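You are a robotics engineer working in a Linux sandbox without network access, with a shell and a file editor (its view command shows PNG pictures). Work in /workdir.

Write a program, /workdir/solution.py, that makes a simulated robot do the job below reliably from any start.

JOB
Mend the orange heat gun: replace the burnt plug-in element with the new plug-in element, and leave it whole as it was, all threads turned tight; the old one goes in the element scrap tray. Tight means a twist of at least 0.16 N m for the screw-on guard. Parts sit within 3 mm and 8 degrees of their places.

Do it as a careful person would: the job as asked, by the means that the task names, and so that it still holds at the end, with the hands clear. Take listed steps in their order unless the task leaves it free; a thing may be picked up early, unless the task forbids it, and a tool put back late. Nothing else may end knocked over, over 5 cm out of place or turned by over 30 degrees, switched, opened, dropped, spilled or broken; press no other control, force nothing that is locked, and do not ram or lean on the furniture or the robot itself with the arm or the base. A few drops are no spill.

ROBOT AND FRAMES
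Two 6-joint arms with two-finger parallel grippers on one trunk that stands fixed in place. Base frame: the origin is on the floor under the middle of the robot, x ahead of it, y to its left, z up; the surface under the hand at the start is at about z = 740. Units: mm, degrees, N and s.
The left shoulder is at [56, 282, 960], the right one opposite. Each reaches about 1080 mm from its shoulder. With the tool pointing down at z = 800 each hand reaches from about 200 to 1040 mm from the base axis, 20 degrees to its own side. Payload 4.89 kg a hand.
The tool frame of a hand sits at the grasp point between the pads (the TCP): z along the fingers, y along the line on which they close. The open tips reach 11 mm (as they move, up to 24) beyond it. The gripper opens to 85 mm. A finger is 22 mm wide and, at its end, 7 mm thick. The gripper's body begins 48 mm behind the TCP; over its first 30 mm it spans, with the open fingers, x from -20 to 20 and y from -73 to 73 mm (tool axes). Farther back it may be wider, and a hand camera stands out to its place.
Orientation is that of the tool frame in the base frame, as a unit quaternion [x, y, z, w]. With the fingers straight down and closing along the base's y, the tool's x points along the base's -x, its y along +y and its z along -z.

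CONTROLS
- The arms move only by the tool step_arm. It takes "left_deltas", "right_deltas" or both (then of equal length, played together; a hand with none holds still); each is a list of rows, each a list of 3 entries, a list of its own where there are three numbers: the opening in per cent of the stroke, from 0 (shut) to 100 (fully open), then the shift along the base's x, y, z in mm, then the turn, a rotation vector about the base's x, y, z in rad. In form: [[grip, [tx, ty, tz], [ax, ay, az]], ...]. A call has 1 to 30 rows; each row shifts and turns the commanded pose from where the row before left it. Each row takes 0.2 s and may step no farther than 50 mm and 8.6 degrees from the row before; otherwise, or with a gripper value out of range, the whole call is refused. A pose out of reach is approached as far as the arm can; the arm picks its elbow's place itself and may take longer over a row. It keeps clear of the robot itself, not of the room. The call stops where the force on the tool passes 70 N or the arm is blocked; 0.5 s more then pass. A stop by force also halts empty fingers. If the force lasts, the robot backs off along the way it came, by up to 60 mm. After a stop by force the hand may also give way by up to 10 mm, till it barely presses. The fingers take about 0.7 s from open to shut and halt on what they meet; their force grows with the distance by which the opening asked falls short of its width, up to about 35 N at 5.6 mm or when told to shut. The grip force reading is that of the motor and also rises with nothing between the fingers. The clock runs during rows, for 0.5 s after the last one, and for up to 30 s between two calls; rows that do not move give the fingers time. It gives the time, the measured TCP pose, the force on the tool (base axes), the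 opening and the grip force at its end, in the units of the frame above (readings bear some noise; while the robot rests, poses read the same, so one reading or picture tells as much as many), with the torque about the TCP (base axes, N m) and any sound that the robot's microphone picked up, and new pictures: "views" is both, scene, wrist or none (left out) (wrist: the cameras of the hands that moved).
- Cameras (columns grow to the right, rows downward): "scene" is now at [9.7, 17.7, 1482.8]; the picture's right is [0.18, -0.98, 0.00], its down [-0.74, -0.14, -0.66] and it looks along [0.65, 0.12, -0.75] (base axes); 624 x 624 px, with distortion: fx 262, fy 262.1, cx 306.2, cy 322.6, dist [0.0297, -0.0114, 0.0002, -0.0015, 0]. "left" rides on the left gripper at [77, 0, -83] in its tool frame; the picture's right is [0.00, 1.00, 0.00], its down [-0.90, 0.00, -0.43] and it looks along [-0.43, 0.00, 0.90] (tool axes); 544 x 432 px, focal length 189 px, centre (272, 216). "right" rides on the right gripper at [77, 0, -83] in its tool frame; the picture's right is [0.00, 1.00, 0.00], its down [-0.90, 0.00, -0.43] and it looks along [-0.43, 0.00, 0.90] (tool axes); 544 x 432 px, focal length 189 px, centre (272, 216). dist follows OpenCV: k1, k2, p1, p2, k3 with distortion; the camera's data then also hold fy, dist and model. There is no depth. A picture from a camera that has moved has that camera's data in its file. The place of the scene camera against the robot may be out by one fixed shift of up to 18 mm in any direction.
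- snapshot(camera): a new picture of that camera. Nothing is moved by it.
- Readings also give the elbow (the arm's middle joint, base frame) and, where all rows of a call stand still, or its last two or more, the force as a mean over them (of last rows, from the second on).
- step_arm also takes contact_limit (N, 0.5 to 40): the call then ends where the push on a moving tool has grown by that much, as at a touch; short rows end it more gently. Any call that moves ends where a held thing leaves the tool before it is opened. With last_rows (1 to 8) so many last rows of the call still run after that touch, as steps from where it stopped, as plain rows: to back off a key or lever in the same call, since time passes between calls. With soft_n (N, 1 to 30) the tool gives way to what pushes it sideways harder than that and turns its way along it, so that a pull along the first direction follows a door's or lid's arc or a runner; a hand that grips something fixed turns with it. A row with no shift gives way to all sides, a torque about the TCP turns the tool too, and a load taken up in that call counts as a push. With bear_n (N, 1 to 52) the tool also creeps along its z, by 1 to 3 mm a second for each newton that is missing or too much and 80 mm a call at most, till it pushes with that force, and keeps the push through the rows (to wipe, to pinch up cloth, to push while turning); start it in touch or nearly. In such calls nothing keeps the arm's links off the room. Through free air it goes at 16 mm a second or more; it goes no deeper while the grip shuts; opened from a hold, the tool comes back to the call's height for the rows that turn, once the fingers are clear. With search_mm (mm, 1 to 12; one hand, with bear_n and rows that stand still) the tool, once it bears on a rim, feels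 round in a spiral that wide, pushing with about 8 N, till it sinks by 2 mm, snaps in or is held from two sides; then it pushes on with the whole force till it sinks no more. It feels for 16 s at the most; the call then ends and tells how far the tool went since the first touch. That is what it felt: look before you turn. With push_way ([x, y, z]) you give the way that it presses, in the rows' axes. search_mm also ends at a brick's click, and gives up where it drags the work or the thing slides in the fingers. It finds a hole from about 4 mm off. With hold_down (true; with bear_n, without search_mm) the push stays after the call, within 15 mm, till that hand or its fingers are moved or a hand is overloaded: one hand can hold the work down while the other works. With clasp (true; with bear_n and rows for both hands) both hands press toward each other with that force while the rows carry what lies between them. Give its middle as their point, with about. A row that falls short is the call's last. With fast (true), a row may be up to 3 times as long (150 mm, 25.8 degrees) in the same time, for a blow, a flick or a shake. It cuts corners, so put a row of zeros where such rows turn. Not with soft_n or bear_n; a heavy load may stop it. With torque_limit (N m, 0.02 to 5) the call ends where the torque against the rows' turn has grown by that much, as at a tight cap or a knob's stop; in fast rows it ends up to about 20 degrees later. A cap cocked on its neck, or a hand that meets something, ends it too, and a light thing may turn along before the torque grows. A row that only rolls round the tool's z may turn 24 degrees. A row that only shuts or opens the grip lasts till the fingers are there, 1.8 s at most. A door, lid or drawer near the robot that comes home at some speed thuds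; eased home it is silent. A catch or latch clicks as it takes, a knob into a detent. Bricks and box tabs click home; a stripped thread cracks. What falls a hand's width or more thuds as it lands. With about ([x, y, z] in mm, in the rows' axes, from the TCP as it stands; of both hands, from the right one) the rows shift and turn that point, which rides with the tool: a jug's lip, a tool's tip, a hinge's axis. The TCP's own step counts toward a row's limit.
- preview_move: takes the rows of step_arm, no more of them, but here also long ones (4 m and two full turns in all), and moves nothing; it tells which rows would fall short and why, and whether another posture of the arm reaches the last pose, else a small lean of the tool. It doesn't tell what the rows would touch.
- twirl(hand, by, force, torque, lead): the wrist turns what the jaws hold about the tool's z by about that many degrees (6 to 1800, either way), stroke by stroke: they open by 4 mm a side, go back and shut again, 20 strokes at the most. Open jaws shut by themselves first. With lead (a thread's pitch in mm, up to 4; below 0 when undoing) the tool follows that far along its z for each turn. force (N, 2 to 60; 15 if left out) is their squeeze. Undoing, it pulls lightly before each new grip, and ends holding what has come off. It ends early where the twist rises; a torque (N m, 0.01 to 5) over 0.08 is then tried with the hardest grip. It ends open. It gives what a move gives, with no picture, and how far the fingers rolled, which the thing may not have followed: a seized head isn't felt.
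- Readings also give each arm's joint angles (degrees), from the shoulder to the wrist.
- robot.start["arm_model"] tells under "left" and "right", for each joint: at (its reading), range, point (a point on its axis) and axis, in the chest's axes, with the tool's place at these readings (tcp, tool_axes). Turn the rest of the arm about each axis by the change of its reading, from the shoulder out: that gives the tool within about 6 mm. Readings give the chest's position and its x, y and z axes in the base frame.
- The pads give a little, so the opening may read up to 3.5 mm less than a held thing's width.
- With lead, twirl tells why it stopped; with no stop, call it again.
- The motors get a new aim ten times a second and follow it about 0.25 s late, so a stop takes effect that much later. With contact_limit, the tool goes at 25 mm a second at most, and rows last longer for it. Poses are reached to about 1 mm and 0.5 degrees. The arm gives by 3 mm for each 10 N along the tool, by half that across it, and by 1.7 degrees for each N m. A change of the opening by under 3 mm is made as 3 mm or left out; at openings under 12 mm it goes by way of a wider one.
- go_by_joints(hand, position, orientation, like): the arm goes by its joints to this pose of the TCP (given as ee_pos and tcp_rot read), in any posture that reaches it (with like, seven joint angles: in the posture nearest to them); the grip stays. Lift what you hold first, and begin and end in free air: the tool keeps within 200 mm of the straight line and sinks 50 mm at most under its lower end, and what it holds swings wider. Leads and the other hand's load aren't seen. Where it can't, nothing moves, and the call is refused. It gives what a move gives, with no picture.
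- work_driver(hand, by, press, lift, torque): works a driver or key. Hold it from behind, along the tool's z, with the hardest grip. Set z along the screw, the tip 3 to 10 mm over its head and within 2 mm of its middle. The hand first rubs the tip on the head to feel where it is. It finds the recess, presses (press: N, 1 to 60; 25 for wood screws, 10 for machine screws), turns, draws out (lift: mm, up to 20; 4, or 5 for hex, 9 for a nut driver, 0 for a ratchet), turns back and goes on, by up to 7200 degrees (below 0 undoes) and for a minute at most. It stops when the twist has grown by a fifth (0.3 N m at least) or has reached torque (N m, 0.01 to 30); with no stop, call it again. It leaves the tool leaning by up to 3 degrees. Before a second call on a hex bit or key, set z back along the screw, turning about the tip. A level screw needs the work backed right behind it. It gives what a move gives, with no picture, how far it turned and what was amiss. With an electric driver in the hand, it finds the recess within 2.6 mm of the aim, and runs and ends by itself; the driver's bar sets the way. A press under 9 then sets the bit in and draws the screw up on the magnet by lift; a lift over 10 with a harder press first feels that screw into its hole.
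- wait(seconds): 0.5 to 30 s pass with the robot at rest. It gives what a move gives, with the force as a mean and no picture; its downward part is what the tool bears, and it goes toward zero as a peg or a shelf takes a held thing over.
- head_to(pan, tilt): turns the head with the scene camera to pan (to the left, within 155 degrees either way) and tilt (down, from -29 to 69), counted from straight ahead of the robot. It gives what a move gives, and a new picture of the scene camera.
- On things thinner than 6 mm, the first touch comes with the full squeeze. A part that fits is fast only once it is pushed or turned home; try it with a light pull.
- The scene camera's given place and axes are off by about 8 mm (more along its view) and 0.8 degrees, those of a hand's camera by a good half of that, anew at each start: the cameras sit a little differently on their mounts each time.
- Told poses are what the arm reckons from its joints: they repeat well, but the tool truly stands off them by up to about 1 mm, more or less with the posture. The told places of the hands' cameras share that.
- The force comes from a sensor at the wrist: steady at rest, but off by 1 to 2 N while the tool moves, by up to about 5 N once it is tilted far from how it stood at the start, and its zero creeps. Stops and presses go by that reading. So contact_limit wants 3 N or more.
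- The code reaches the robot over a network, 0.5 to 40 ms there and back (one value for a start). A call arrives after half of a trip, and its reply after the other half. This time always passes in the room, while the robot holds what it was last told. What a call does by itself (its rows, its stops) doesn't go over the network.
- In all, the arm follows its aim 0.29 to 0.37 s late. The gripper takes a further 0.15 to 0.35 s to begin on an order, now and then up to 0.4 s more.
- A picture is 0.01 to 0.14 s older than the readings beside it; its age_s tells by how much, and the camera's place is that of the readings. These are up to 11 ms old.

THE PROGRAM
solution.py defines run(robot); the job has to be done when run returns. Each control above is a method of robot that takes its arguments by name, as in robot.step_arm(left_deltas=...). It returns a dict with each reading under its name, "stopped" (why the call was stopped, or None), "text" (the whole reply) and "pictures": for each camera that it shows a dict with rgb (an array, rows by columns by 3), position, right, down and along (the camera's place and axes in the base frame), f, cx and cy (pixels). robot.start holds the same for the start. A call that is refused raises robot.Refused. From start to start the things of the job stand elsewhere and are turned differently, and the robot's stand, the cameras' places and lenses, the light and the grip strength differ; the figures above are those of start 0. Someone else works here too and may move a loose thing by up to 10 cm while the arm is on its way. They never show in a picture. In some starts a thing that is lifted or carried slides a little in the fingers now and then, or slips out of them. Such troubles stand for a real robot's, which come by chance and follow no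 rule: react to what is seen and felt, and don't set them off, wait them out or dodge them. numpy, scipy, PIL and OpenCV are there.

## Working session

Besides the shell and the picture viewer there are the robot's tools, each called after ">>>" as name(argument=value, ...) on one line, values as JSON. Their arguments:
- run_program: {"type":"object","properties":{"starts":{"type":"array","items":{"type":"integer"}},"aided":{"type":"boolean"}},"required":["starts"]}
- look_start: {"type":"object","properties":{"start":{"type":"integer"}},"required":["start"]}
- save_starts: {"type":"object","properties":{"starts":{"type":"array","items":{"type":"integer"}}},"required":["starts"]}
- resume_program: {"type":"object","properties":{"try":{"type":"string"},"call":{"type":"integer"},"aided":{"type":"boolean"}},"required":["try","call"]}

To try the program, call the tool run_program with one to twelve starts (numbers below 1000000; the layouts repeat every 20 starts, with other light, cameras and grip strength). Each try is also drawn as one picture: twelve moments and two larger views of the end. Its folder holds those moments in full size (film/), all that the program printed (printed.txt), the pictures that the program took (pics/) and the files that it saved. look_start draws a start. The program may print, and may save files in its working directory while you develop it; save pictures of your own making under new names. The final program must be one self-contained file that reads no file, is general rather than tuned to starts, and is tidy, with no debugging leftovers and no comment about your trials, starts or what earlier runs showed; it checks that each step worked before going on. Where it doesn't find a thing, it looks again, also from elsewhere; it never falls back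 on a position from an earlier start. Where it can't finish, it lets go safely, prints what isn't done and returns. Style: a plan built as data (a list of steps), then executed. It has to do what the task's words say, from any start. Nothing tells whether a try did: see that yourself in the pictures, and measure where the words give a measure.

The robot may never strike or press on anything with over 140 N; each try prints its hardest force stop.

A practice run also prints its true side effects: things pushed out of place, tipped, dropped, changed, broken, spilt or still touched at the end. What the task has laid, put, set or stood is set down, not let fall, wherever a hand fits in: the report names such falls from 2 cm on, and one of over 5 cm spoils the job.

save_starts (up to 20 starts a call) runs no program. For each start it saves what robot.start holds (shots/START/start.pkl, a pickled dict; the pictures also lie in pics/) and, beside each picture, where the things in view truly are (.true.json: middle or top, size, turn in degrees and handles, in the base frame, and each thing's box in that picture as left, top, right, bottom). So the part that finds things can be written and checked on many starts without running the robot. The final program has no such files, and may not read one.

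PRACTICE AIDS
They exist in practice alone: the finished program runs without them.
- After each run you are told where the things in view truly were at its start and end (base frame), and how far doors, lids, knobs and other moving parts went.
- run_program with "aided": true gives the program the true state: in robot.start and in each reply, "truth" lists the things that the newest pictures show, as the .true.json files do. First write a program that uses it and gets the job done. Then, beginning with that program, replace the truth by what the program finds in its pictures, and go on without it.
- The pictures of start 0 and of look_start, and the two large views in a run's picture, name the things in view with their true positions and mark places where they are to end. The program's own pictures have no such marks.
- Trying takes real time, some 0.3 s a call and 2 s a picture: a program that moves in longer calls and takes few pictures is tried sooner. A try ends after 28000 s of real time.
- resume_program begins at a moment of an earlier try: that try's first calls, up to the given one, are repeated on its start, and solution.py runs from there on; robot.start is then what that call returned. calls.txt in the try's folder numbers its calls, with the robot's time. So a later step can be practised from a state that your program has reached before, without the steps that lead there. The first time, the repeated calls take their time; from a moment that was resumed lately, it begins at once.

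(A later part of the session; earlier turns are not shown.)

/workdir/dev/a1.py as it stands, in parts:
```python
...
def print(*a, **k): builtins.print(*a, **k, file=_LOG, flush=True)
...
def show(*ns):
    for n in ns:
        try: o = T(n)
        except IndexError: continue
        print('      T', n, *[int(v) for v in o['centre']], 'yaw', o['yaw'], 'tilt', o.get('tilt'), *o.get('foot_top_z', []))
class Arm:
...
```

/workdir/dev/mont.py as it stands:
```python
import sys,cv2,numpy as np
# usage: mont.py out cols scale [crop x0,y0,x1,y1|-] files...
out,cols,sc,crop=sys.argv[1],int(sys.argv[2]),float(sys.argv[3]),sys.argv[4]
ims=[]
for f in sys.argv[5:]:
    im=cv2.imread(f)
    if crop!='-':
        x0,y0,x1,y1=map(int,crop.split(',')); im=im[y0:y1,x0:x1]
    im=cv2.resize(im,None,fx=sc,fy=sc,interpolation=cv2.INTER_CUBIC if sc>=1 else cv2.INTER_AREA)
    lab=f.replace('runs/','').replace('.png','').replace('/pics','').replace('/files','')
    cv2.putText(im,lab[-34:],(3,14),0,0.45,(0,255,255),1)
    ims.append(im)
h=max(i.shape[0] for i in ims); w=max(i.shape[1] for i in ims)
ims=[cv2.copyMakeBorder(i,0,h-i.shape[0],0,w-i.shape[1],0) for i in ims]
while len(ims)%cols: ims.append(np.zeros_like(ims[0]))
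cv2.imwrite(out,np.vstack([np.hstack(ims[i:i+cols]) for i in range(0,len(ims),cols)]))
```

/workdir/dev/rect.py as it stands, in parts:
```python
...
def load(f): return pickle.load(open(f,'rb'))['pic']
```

```bash
cd /workdir; cat > dev/kin.py <<'E'
import pickle,numpy as np
from scipy.spatial.transform import Rotation as Rot
from scipy.optimize import least_squares
DOWN = np.array([[-1., 0, 0], [0, 1, 0], [0, 0, -1]])
def rz(d): return Rot.from_euler('z', d, degrees=True).as_matrix()
def ry(d): return Rot.from_euler('y', d, degrees=True).as_matrix()
def Y(d,lean=0): return rz(d) @ DOWN @ ry(-lean)
s=pickle.load(open('shots/0/start.pkl','rb'))
def fk(m,q):
    p=np.array(m['tcp']);R=np.array(m['tool_axes']).T
    for i in range(6,-1,-1):
        a=np.array(m['axis'][i]); 
        if not a.any(): continue
        M=Rot.from_rotvec(a/np.linalg.norm(a)*np.radians(q[i]-m['at'][i])).as_matrix(); c=np.array(m['point'][i])
        p=c+M@(p-c);R=M@R
    return p+[0,0,960],R
def ik(h,p,R):
    m=s['arm_model'][h]; lo,hi=np.array(m['range']).T; lo[2]=-1e-3;hi[2]=1e-3; q0=np.array(m['at']);q0[2]=0
    def f(q):
        a,b=fk(m,q); return np.r_[a-p,300*Rot.from_matrix(b@R.T).as_rotvec()]
    r=least_squares(f,q0,bounds=(lo,hi)); return np.linalg.norm(r.fun),r.x
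if __name__=='__main__':
    print(Y(97.5,15).round(2))
    for g in [(600,70),(600,220),(650,170),(700,120),(700,170),(650,220),(700,220),(750,120)]:
        out=[]
        for lean in (0,8,15,22):
            lo,hi=800,1300
            for i in range(9):
                z=(lo+hi)/2
                if ik('right',np.array([*g,z]),Y(97.5,lean))[0]<.2: lo=z
                else: hi=z
            out.append(round(lo))
        print(g,out)
E
python3 dev/kin.py; python3 - <<'E'
import pickle
for i in range(20):
    s=pickle.load(open(f'/workdir/shots/{i}/start.pkl','rb'))
    print(i,[(k,p['rgb'].shape[:2],round(p['f'],1),p['cx'],p['cy'],'dist' in p) for k,p in s['pictures'].items()])
print(s['pictures']['right'].keys())
E
```

```text
[[ 0.13 -0.99 -0.03]
 [-0.96 -0.13  0.26]
 [-0.26  0.   -0.97]]
(600, 70) [1210, 1235, 1260, 1288]
(600, 220) [1015, 1073, 1117, 1154]
(650, 170) [1019, 1068, 1106, 1142]
(700, 120) [1006, 1051, 1087, 1121]
(700, 170) [899, 969, 1017, 1061]
(650, 220) [906, 983, 1034, 1078]
(700, 220) [800, 817, 912, 976]
(750, 120) [867, 938, 986, 1028]
0 [('scene', (624, 624), 262.0, 306.2, 322.6, True), ('right', (432, 544), 188.8, 272.0, 216.0, False), ('left', (432, 544), 188.8, 272.0, 216.0, False)]
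1 [('scene', (624, 624), 321.9, 306.2, 322.6, True), ('right', (432, 544), 188.8, 272.0, 216.0, False), ('left', (432, 544), 188.8, 272.0, 216.0, False)]
2 [('scene', (624, 624), 255.0, 306.2, 322.6, True), ('right', (432, 544), 188.8, 272.0, 216.0, False), ('left', (432, 544), 188.8, 272.0, 216.0, False)]
3 [('scene', (624, 624), 319.8, 306.2, 322.6, True), ('right', (432, 544), 188.8, 272.0, 216.0, False), ('left', (432, 544), 188.8, 272.0, 216.0, False)]
4 [('scene', (624, 624), 291.2, 306.2, 322.6, True), ('right', (432, 544), 188.8, 272.0, 216.0, False), ('left', (432, 544), 188.8, 272.0, 216.0, False)]
5 [('scene', (624, 624), 303.6, 306.2, 322.6, True), ('right', (432, 544), 188.8, 272.0, 216.0, False), ('left', (432, 544), 188.8, 272.0, 216.0, False)]
6 [('scene', (624, 624), 329.1, 306.2, 322.6, True), ('right', (432, 544), 188.8, 272.0, 216.0, False), ('left', (432, 544), 188.8, 272.0, 216.0, False)]
7 [('scene', (624, 624), 307.8, 306.2, 322.6, True), ('right', (432, 544), 188.8, 272.0, 216.0, False), ('left', (432, 544), 188.8, 272.0, 216.0, False)]
8 [('scene', (624, 624), 326.5, 306.2, 322.6, True), ('right', (432, 544), 188.8, 272.0, 216.0, False), ('left', (432, 544), 188.8, 272.0, 216.0, False)]
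9 [('scene', (624, 624), 293.5, 306.2, 322.6, True), ('right', (432, 544), 188.8, 272.0, 216.0, False), ('left', (432, 544), 188.8, 272.0, 216.0, False)]
10 [('scene', (624, 624), 259.3, 306.2, 322.6, True), ('right', (432, 544), 188.8, 272.0, 216.0, False), ('left', (432, 544), 188.8, 272.0, 216.0, False)]
11 [('scene', (624, 624), 288.2, 306.2, 322.6, True), ('right', (432, 544), 188.8, 272.0, 216.0, False), ('left', (432, 544), 188.8, 272.0, 216.0, False)]
12 [('scene', (624, 624), 261.4, 306.2, 322.6, True), ('right', (432, 544), 188.8, 272.0, 216.0, False), ('left', (432, 544), 188.8, 272.0, 216.0, False)]
13 [('scene', (624, 624), 288.6, 306.2, 322.6, True), ('right', (432, 544), 188.8, 272.0, 216.0, False), ('left', (432, 544), 188.8, 272.0, 216.0, False)]
14 [('scene', (624, 624), 289.0, 306.2, 322.6, True), ('right', (432, 544), 188.8, 272.0, 216.0, False), ('left', (432, 544), 188.8, 272.0, 216.0, False)]
15 [('scene', (624, 624), 276.1, 306.2, 322.6, True), ('right', (432, 544), 188.8, 272.0, 216.0, False), ('left', (432, 544), 188.8, 272.0, 216.0, False)]
16 [('scene', (624, 624), 275.2, 306.2, 322.6, True), ('right', (432, 544), 188.8, 272.0, 216.0, False), ('left', (432, 544), 188.8, 272.0, 216.0, False)]
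17 [('scene', (624, 624), 319.6, 306.2, 322.6, True), ('right', (432, 544), 188.8, 272.0, 216.0, False), ('left', (432, 544), 188.8, 272.0, 216.0, False)]
18 [('scene', (624, 624), 268.0, 306.2, 322.6, True), ('right', (432, 544), 188.8, 272.0, 216.0, False), ('left', (432, 544), 188.8, 272.0, 216.0, False)]
19 [('scene', (624, 624), 265.1, 306.2, 322.6, True), ('right', (432, 544), 188.8, 272.0, 216.0, False), ('left', (432, 544), 188.8, 272.0, 216.0, False)]
dict_keys(['position', 'right', 'down', 'along', 'f', 'cx', 'cy', 'age_s', 'rgb'])
```

```bash
cd /workdir; python3 dev/mont.py pics/m1.png 5 0.62 - $(for i in $(seq 0 19); do ls shots/$i/pics/*scene.png; done)
```

```text
(no output)
```

View /workdir/pics/m1.png

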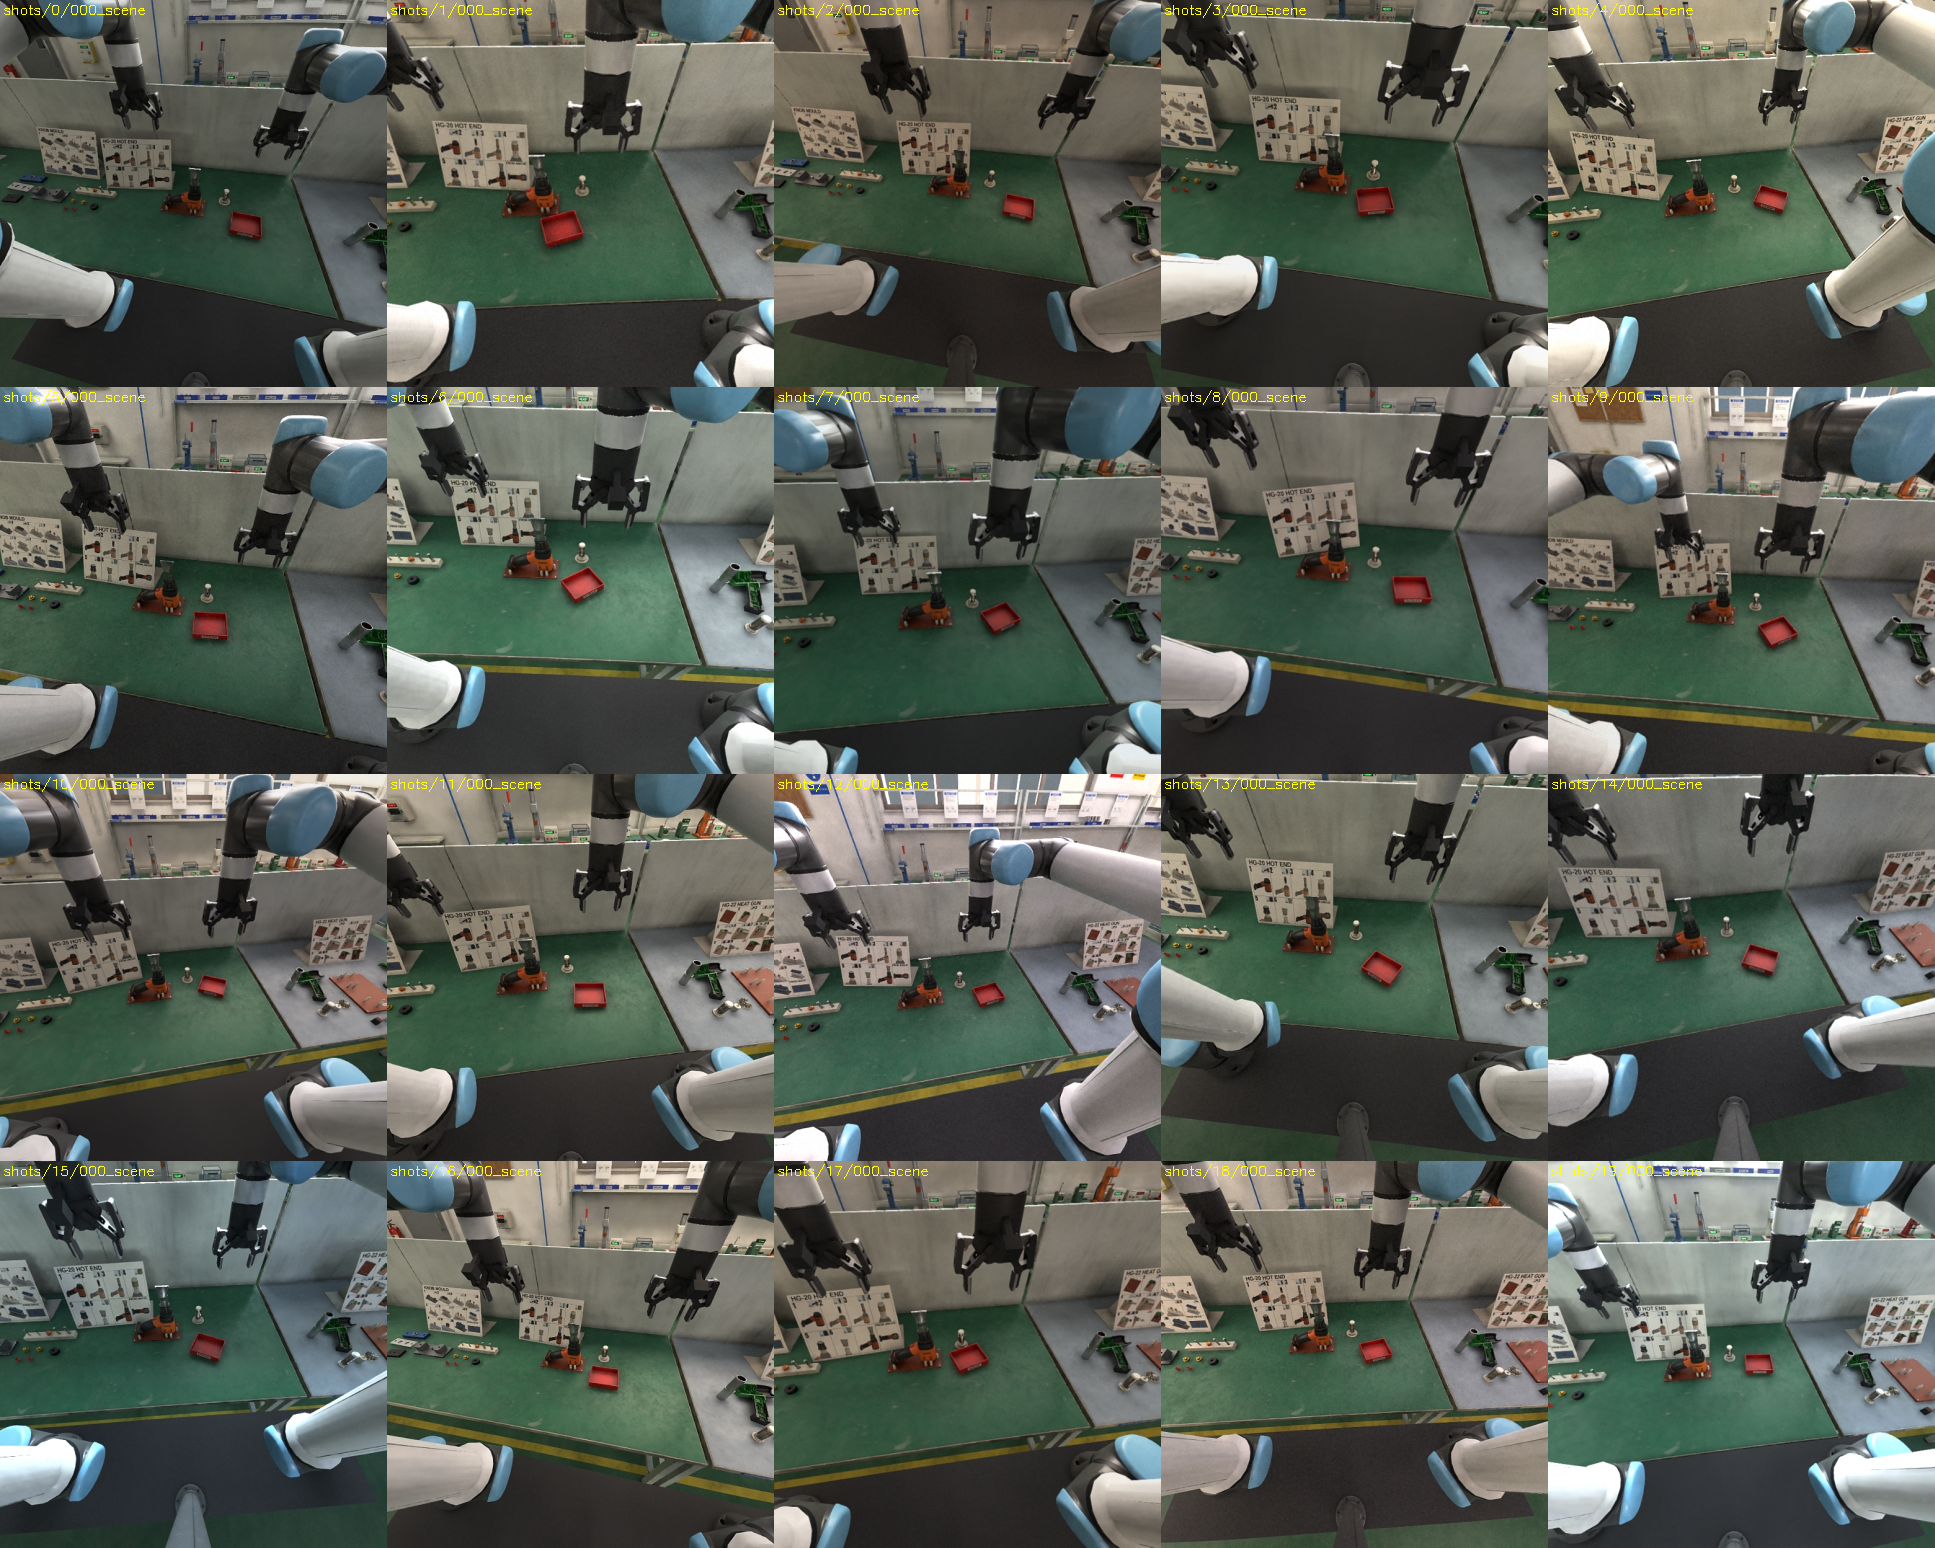

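```bash
cd /workdir; cat > dev/kin.py <<'E'
import numpy as np
from scipy.spatial.transform import Rotation as Rot
DOWN = np.array([[-1., 0, 0], [0, 1, 0], [0, 0, -1]])
def rz(d): return Rot.from_euler('z', d, degrees=True).as_matrix()
def ry(d): return Rot.from_euler('y', d, degrees=True).as_matrix()
def Y(d,lean=0): return rz(d) @ DOWN @ ry(-lean)
def stretch(p,R):
    W=p-242*R[:,2]-[60,-420,960]
    r=np.hypot(*W[:2]); th=np.arctan2(W[1],W[0])-np.arcsin(134/r)
    a=np.array([-np.sin(th),np.cos(th),0]); n=np.cross(R[:,2],a); n/=np.linalg.norm(n)
    return np.linalg.norm(W-100*n-134*a)
if __name__=='__main__':
    for g in [(600,70),(600,220),(650,170),(700,120),(700,170),(650,220),(700,220),(750,120)]:
        print(g,[max([z for z in range(700,1400) if stretch(np.array([*g,z]),Y(97.5,l))<816]+[0]) for l in (0,8,12,15,22)])
E
python3 dev/kin.py; grep -h -i -A3 "preview" runs/00[2-9]*/printed.txt | head -20
```

```text
(600, 70) [1252, 1280, 1295, 1306, 1332]
(600, 220) [1089, 1139, 1163, 1181, 1220]
(650, 170) [1095, 1140, 1161, 1177, 1213]
(700, 120) [1089, 1129, 1149, 1163, 1196]
(700, 170) [1014, 1067, 1092, 1109, 1149]
(650, 220) [1014, 1073, 1100, 1119, 1162]
(700, 220) [901, 982, 1015, 1038, 1087]
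(750, 120) [999, 1048, 1071, 1087, 1123]
```

```bash
cd /workdir; cat > dev/data.py <<'E'
import pickle,glob,cv2,numpy as np,os
RUNS=sorted(glob.glob('/workdir/runs/012_start*')+glob.glob('/workdir/runs/018_start*'),key=lambda s:int(s.split('start')[-1]))
def load(f):
    m=pickle.load(open(f,'rb')); m['pic']['rgb']=cv2.imread(f[:-4]+'.png')[:,:,::-1].copy(); m['file']=f
    for k in ('position','right','down','along'): m['pic'][k]=np.array(m['pic'][k],float)
    return m
def shots(run,name): return [load(f) for f in sorted(glob.glob(f'{run}/s*_{name}.pkl'))]
def true(m,n):
    o=[o for o in (m['truth'] or []) if n in o['name'] and 'centre' in o]
    return o[0] if o else None
E
cat > dev/patches.py <<'E'
import sys; sys.path.insert(0,'/workdir/dev')
from data import *; from rect import top
rows=[]
for spec in sys.argv[2:]:
    name,part,k=(spec.split(':')+['0'])[:3]; row=[]
    for r in RUNS:
        s=shots(r,name); im=np.zeros((160,160,3),np.uint8)
        if len(s)>int(k):
            m=s[int(k)]; o=true(m,part)
            if o:
                c=np.array(o['centre'][:2]); 
                if part=='body': c=c-[0,65]
                im=top(m['pic'],c,o['foot_top_z'][1],40,2,0)
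        cv2.putText(im,r.split('start')[-1]+' '+name,(2,10),0,.35,(0,255,255),1); row.append(im)
    rows.append(np.hstack(row))
cv2.imwrite(sys.argv[1],np.vstack(rows))
E
python3 dev/patches.py pics/m1.png nozzle_on:nozzle nozzle_on:nozzle:1 nozzle_far:nozzle nozzle_near:nozzle nozzle_held:nozzle:1 tube_on:tube sleeve_on:tube:1 tube_on:tube:1 tube_near:tube tube_over:tube; python3 dev/patches.py pics/m2.png burnt_on:burnt socket:body new_far:new new_near:new new_over:new new_on:new guard_far:guard guard_near:guard guard_held:guard:1 guard_over:guard
```

```text
(no output)
```

View /workdir/pics/m1.png

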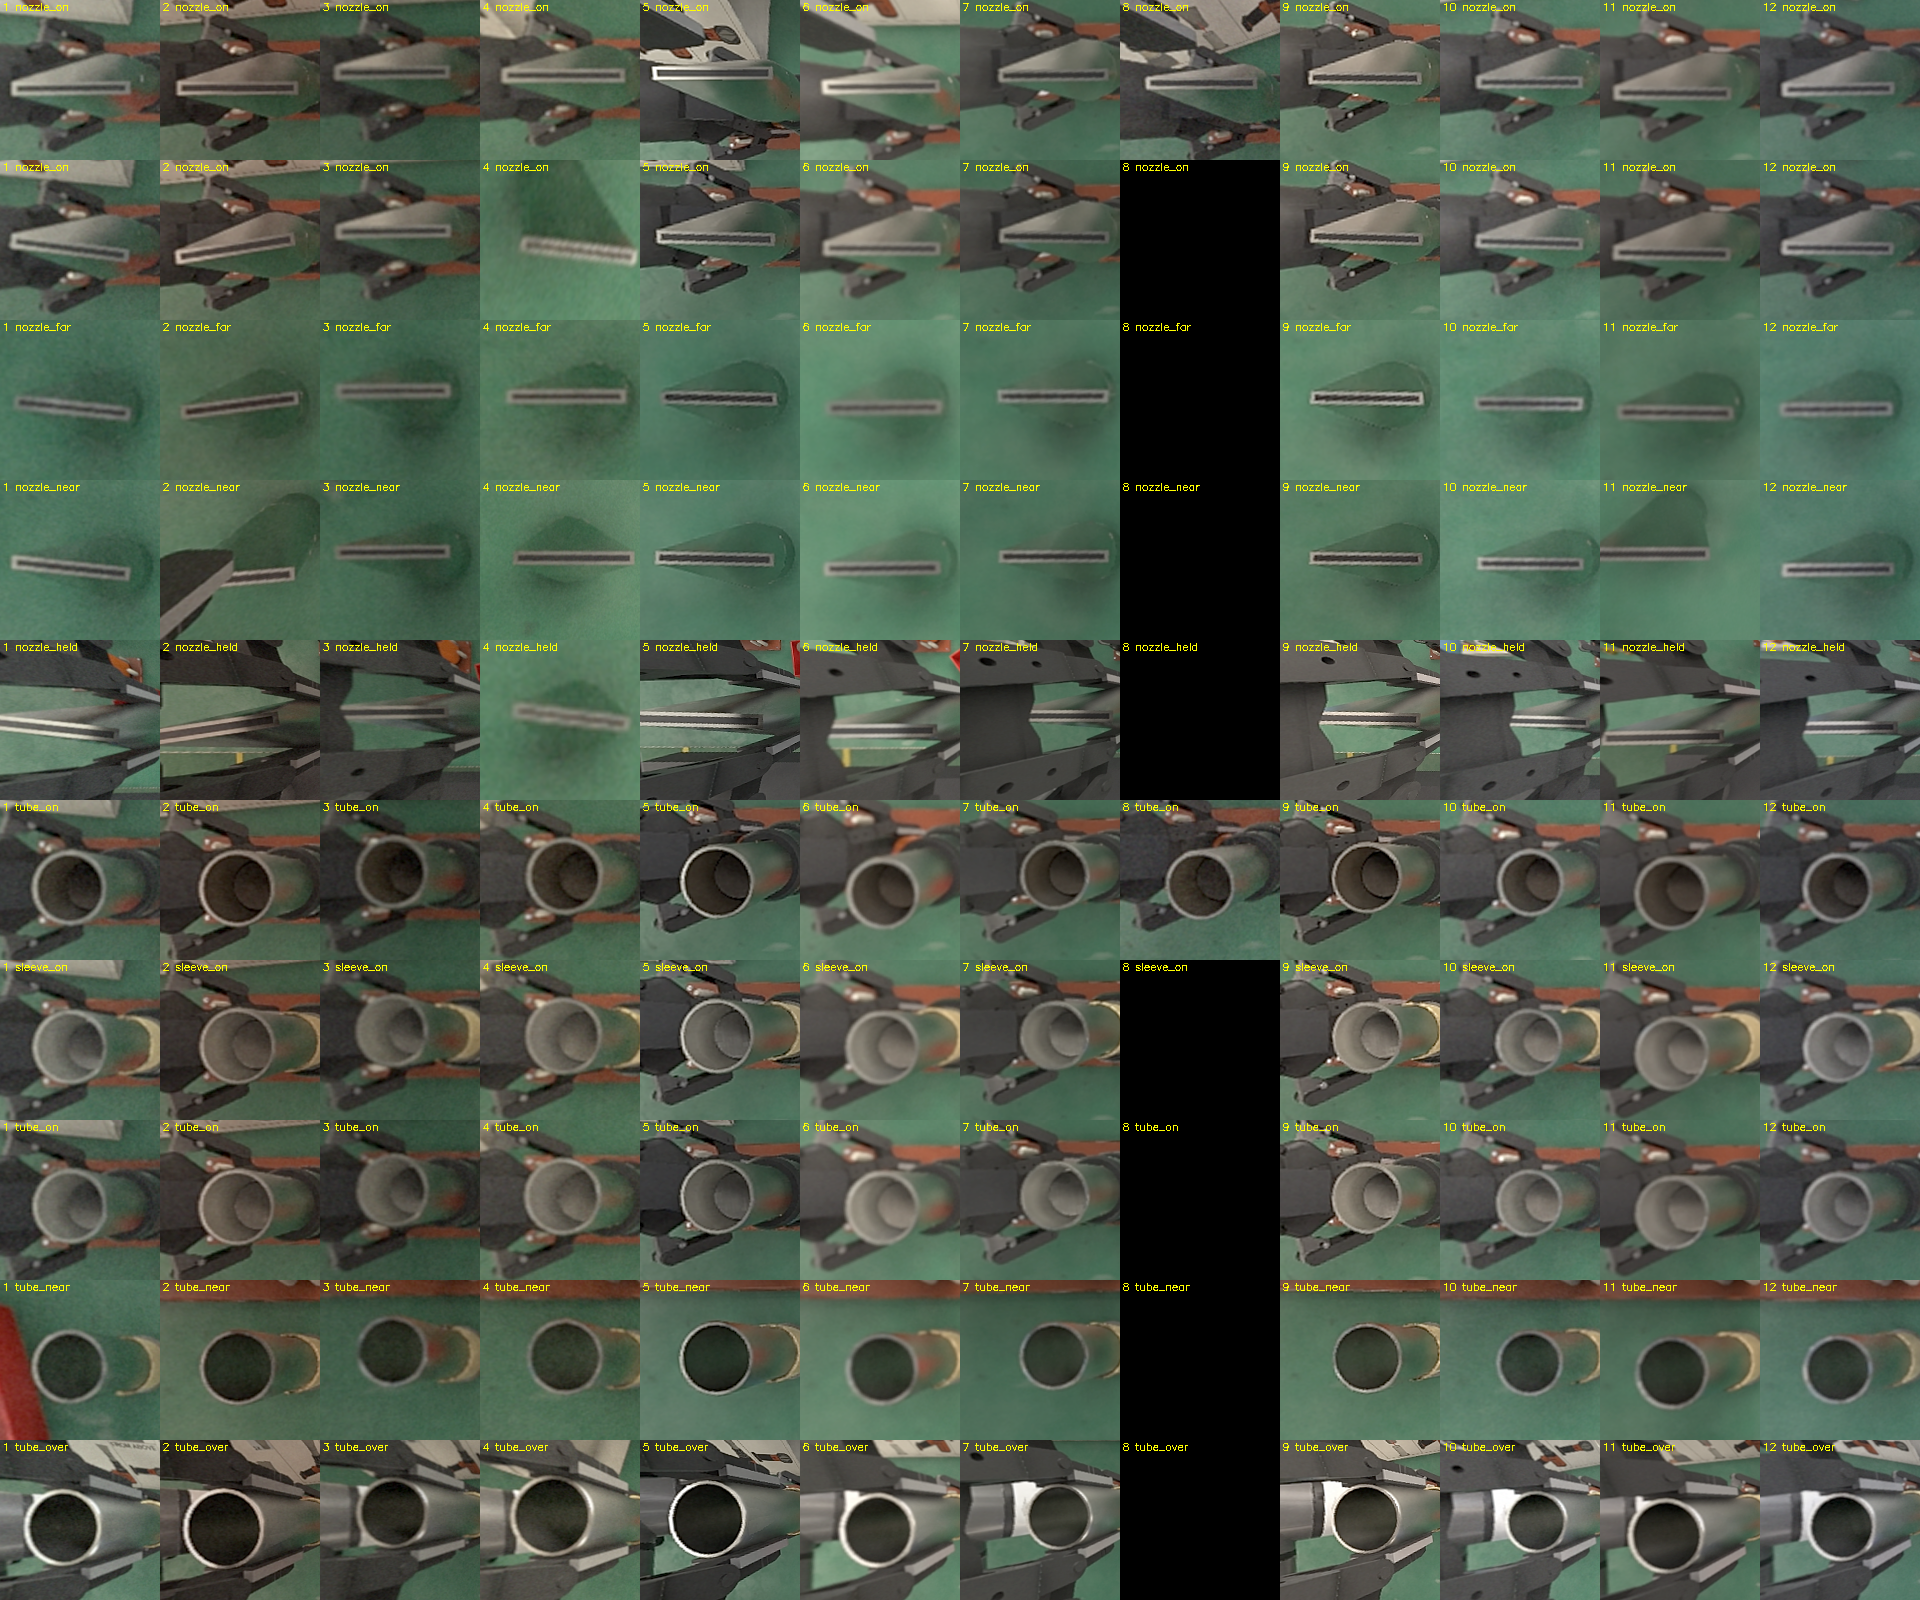

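View /workdir/pics/m2.png

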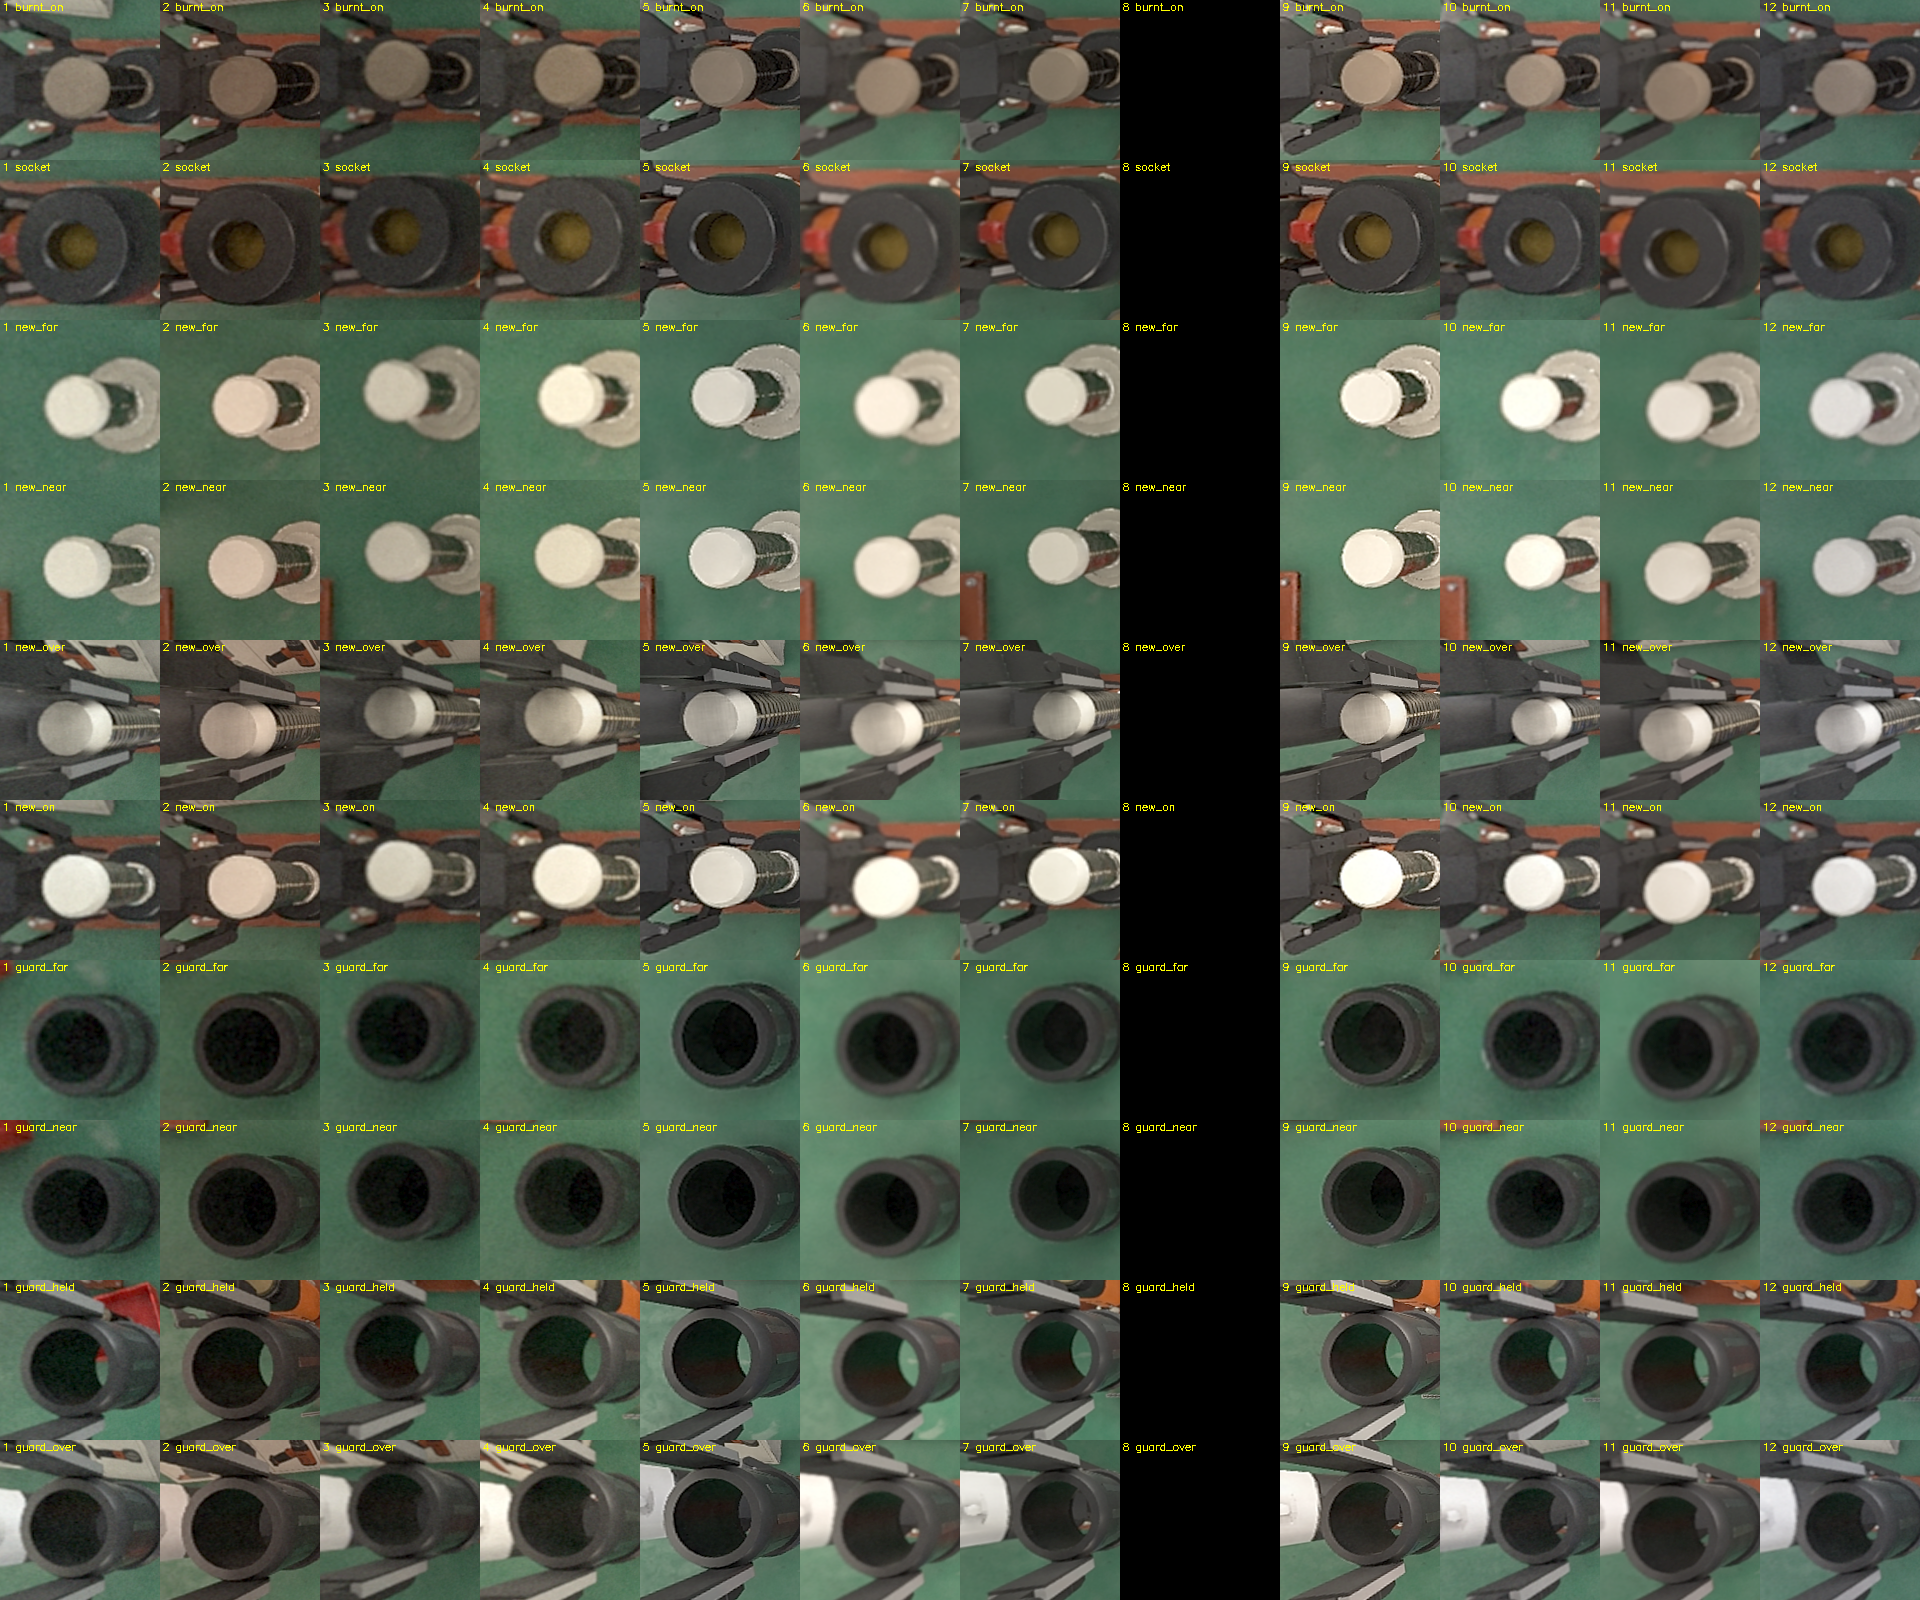

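```bash
cd /workdir; cat > dev/vis.py <<'E'
import numpy as np, cv2
from scipy.optimize import least_squares
from scipy.spatial.transform import Rotation as Rot

def turn(axis, deg): return Rot.from_euler(axis, deg, degrees=True).as_matrix()

class View:
    def __init__(self, pic, mount=np.zeros(6)):
        self.pic = pic
        self.rgb = np.asarray(pic['rgb'], np.float32)
        r, g, b = cv2.split(cv2.GaussianBlur(self.rgb, (0, 0), 0.6))
        self.layers = {'light': (r + g + b) / 3, 'yellow': (r + g) / 2 - b, 'green': g - (r + b) / 2}
        self.remount(mount)
    def remount(self, mount):
        axes = np.array([self.pic[k] for k in ('right', 'down', 'along')], float)
        self.origin = np.array(self.pic['position'], float) + mount[:3] @ axes
        self.axes = Rot.from_rotvec(mount[3:], degrees=True).as_matrix() @ axes
        return self
    def pixels(self, points):
        pic = self.pic
        c = (points - self.origin) @ self.axes.T
        depth = np.maximum(c[..., 2], 1e-3)
        x, y = c[..., 0] / depth, c[..., 1] / depth
        if 'dist' in pic:
            k1, k2, p1, p2, k3 = pic['dist']
            q = np.minimum(x * x + y * y, 2.5)
            s = 1 + q * (k1 + q * (k2 + q * k3))
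            x, y = x * s + 2 * p1 * x * y + p2 * (q + 2 * x * x), y * s + p1 * (q + 2 * y * y) + 2 * p2 * x * y
        return np.stack([pic['cx'] + pic['f'] * x - .5, pic['cy'] + pic.get('fy', pic['f']) * y - .5], -1)
    def sample(self, image, points):
        px = np.clip(self.pixels(points), -9, 9999).astype(np.float32)
        flat = px.reshape(px.shape[0], -1, 2)
        out = cv2.remap(image, flat, None, cv2.INTER_LINEAR, borderMode=cv2.BORDER_CONSTANT)
        return out.reshape(px.shape[:-1] + image.shape[2:])

# edge kinds: weights of three samples along the outward normal
RISE, FALL, RIDGE = (-1, 0, 1), (1, 0, -1), (-.5, 1, -.5)

class Edge:
    def __init__(s, points, normals, kind, layer='light', contrast=12., gap=1.2):
        s.points, s.normals, s.kind, s.layer, s.contrast, s.gap = np.array(points, float), np.array(normals, float), np.array(kind, np.float32), layer, contrast, gap

def arc(radius, z, a0, a1, n, *a, **k):
    t = np.radians(a0 + (a1 - a0) * (np.arange(n) + .5) / n)
    N = np.stack([np.cos(t), np.sin(t), 0 * t], 1)
    return Edge(radius * N + [0, 0, z], N, *a, **k)

def frame(hl, hw, n, m, *a, **k):
    P, N = [], []
    for s in (1, -1):
        P += [(x, s * hw, 0) for x in np.linspace(-hl + 3, hl - 3, n)] + [(s * hl, y, 0) for y in np.linspace(-.45 * hw, .45 * hw, m)]
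        N += [(0, s, 0)] * n + [(s, 0, 0)] * m
    return Edge(P, N, *a, **k)

def place(edge, pose):
    R = turn('z', pose[3]) @ turn('y', pose[4])
    return edge.points @ R.T + pose[:3], edge.normals @ R.T

def response(view, edge, P, N, gap=None):
    gap = gap or edge.gap
    img = view.layers[edge.layer]
    return sum(w * view.sample(img, P + s * gap * N) for s, w in zip((-1, 0, 1), edge.kind) if w) / edge.contrast

def score(view, shape, pose, shifts=np.zeros((1, 3))):
    total = 0
    for e in shape:
        P, N = place(e, pose)
        total = total + np.tanh(response(view, e, P[:, None] + shifts, N[:, None])).sum(0)
    return total / sum(len(e.points) for e in shape)

def search(view, shape, pose, radius, yaws=(0,), step=1.25):
    a = np.arange(-radius, radius + .01, step)
    shifts = np.array([(x, y, 0) for x in a for y in a if np.hypot(x, y) <= radius])
    best = (-9, pose)
    for yaw in yaws:
        p = pose + [0, 0, 0, yaw, 0]
        s = np.concatenate([score(view, shape, p, shifts[i:i + 20000]) for i in range(0, len(shifts), 20000)])
        if s.max() > best[0]: best = (s.max(), p + [*shifts[s.argmax()], 0, 0])
    return best

def trace(view, shape, pose, reach):
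    out = []
    s = np.linspace(-reach, reach, 41)
    for e in shape:
        P, N = place(e, pose)
        r = response(view, e, P[:, None] + s[:, None] * N[:, None], N[:, None])
        r = cv2.GaussianBlur(r, (9, 1), 1.5, borderType=cv2.BORDER_REPLICATE)
        k = r.argmax(1); top = r.max(1)
        w = np.where((k > 0) & (k < len(s) - 1), np.clip(top - .3, 0, 1), 0)
        Q = P + s[k, None] * N
        T = np.cross(N, turn('z', pose[3]) @ turn('y', pose[4])[:, 2])
        q = view.pixels(Q); t = view.pixels(Q + .1 * T) - q
        n = np.stack([t[:, 1], -t[:, 0]], 1) / np.linalg.norm(t, axis=1)[:, None]
        out.append((q, n, w))
    return [np.concatenate(c) for c in zip(*out)]

def misfit(view, shape, pose, traced, grow=0.):
    q, n, w = traced
    P = np.concatenate([p + grow * m for p, m in (place(e, pose) for e in shape)])
    return w * ((view.pixels(P) - q) * n).sum(1)

def fit(view, shape, pose, free):
    pose = np.array(pose, float); free = list(free)
    for reach in (2.5, 1.8, 1.4):
        tr = trace(view, shape, pose, reach)
        def res(d):
            p = pose.copy(); p[free] += d
            return np.r_[misfit(view, shape, p, tr), .02 * d]
        pose[free] += least_squares(res, np.zeros(len(free)), loss='cauchy', f_scale=.4).x
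    r = misfit(view, shape, pose, tr)
    return pose, float(np.mean((tr[2] > .3) & (np.abs(r) < .8 * tr[2] + 1e-9)))

def facing(view, p):
    d = view.origin - np.array(p[:3]); return np.degrees(np.arctan2(d[1], d[0]))
E
cat > dev/calold.py <<'E'
import sys; sys.path.insert(0,'/workdir/dev')
from data import *; from vis import *
np.set_printoptions(suppress=True,linewidth=200,precision=2)
def SLOT(hl=26.6,hw=2.0): return [frame(hl,hw,14,5,RISE,contrast=20)]
def CAP(r=14.5,h=6): return [arc(r,0,95,265,20,FALL,contrast=30),arc(r,-h,-80,80,20,FALL,contrast=30)]
out={}
for run in RUNS:
    obs=[]
    ms=shots(run,'cal'); g=np.array(true(shots(run,'nozzle_on')[0],'nozzle')['centre'][:2]).round(-1)
    for m in ms:
        v=View(m['pic']); sc,p=search(v,SLOT(),np.array([*g,1020,90,0.]),22)
        p,q=fit(v,SLOT(),p,[0,1,2,3])
        if q>.6: obs.append([v,'slot',p])
    for m in shots(run,'new_far')+shots(run,'new_near')+ms+shots(run,'survey'):
        v=View(m['pic']); c=np.r_[g+(80,-170),833]
        sc,p=search(v,CAP(),np.array([*c,facing(v,c),0.]),22); p,q=fit(v,CAP(),p,[0,1,2])
        if q>.6: obs.append([v,'cap',p])
    S={'slot':SLOT(),'cap':CAP()}
    tr=[trace(v,S[k],p,1.5) for v,k,p in obs]
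    def res(x):
        S={'slot':SLOT(x[12],x[13]),'cap':CAP(x[14],x[15])}; r=[]
        for (v,k,p),t in zip(obs,tr):
            v.remount(x[:6]); r.append(misfit(v,S[k],np.array([x[6],x[7],1020,x[8],0] if k=='slot' else [x[9],x[10],x[11],p[3],0]),t))
        return np.r_[np.concatenate(r),x[:3]*.02,x[3:6]*.2]
    x0=np.r_[np.zeros(6),g,90,g+(80,-170),833,26.6,2,14.5,6]
    x=least_squares(res,x0).x; s=least_squares(res,x,loss='cauchy',f_scale=.4); x=s.x
    print(run[-7:],len(obs),'mount',x[:6],'slot',x[6:9]-x0[6:9],'cap',x[9:12]-x0[9:12],'dims',x[12:],'mad',np.median(abs(s.fun)).round(2))
    out[run]=x[:6]
pickle.dump(out,open('/workdir/dev/mounts.pkl','wb'))
E
time python3 dev/calold.py
```

```text
_start1 15 mount [-2.01 -3.92  4.26 -0.09  0.09 -0.4 ] slot [-0.94 -0.82 -0.12] cap [-1.09 -1.   -2.31] dims [25.81  1.27 14.72  6.43] mad 0.13
_start2 15 mount [-4.88 -1.02 10.73  0.3  -0.17 -0.22] slot [ 1.44  0.54 -0.05] cap [ 1.49  0.34 -2.8 ] dims [25.75  1.39 14.6   6.21] mad 0.12
_start3 15 mount [ 3.19 -2.29  0.73 -0.1  -0.08 -0.32] slot [ 1.31  0.95 -0.25] cap [ 1.07  0.87 -2.65] dims [25.7   1.25 14.88  5.77] mad 0.11
_start4 15 mount [ 3.01  2.   11.72 -0.14  0.08 -0.11] slot [-1.02 -0.77 -0.1 ] cap [-0.84 -1.05 -2.55] dims [25.78  1.24 14.64  6.86] mad 0.1
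_start5 15 mount [ 2.18 -1.99  7.28  0.25 -0.13 -0.16] slot [-0.82 -0.51 -0.06] cap [-0.98 -0.7  -2.96] dims [25.86  1.24 14.64  5.58] mad 0.12
_start6 15 mount [-3.69  2.97  5.83 -0.34 -0.41 -0.21] slot [-1.58  1.38  0.05] cap [-1.21  1.44 -2.32] dims [25.56  1.32 14.47  7.55] mad 0.15
_start7 14 mount [ 0.17  5.92 -2.11  0.04  0.25 -0.51] slot [ 1.55  0.3  -0.48] cap [ 1.84 -0.19 -1.58] dims [25.91  1.28 14.61  6.74] mad 0.12
_start8 13 mount [ 0.14  0.54 -0.2   0.08  0.28  0.28] slot [-0.12  0.82  0.12] cap [-0.3   0.94 -2.96] dims [25.76  1.39 14.71  6.02] mad 0.14
_start9 14 mount [-1.06  2.75  1.8   0.27 -0.15  0.37] slot [ 1.28  0.82 -0.35] cap [ 1.28  0.38 -2.36] dims [25.91  1.32 14.45  6.67] mad 0.15
start10 13 mount [-0.63  1.88 -6.62  0.38 -0.09 -0.13] slot [-1.16 -0.78 -0.12] cap [-1.16 -0.46 -2.75] dims [25.83  1.34 14.52  7.16] mad 0.11
start11 15 mount [-7.03 -3.61  4.29  0.37 -0.57  0.08] slot [-0.33  1.03 -0.  ] cap [-0.27  0.93 -2.1 ] dims [25.86  1.35 14.49  7.08] mad 0.13
start12 13 mount [-5.1  -0.78 -2.69 -0.51  0.11 -0.52] slot [ 1.8  -0.31 -0.06] cap [ 1.68 -0.28 -3.2 ] dims [25.56  1.24 14.8   6.29] mad 0.11
real	0m7.681s
user	0m10.020s
sys	0m0.234s
```

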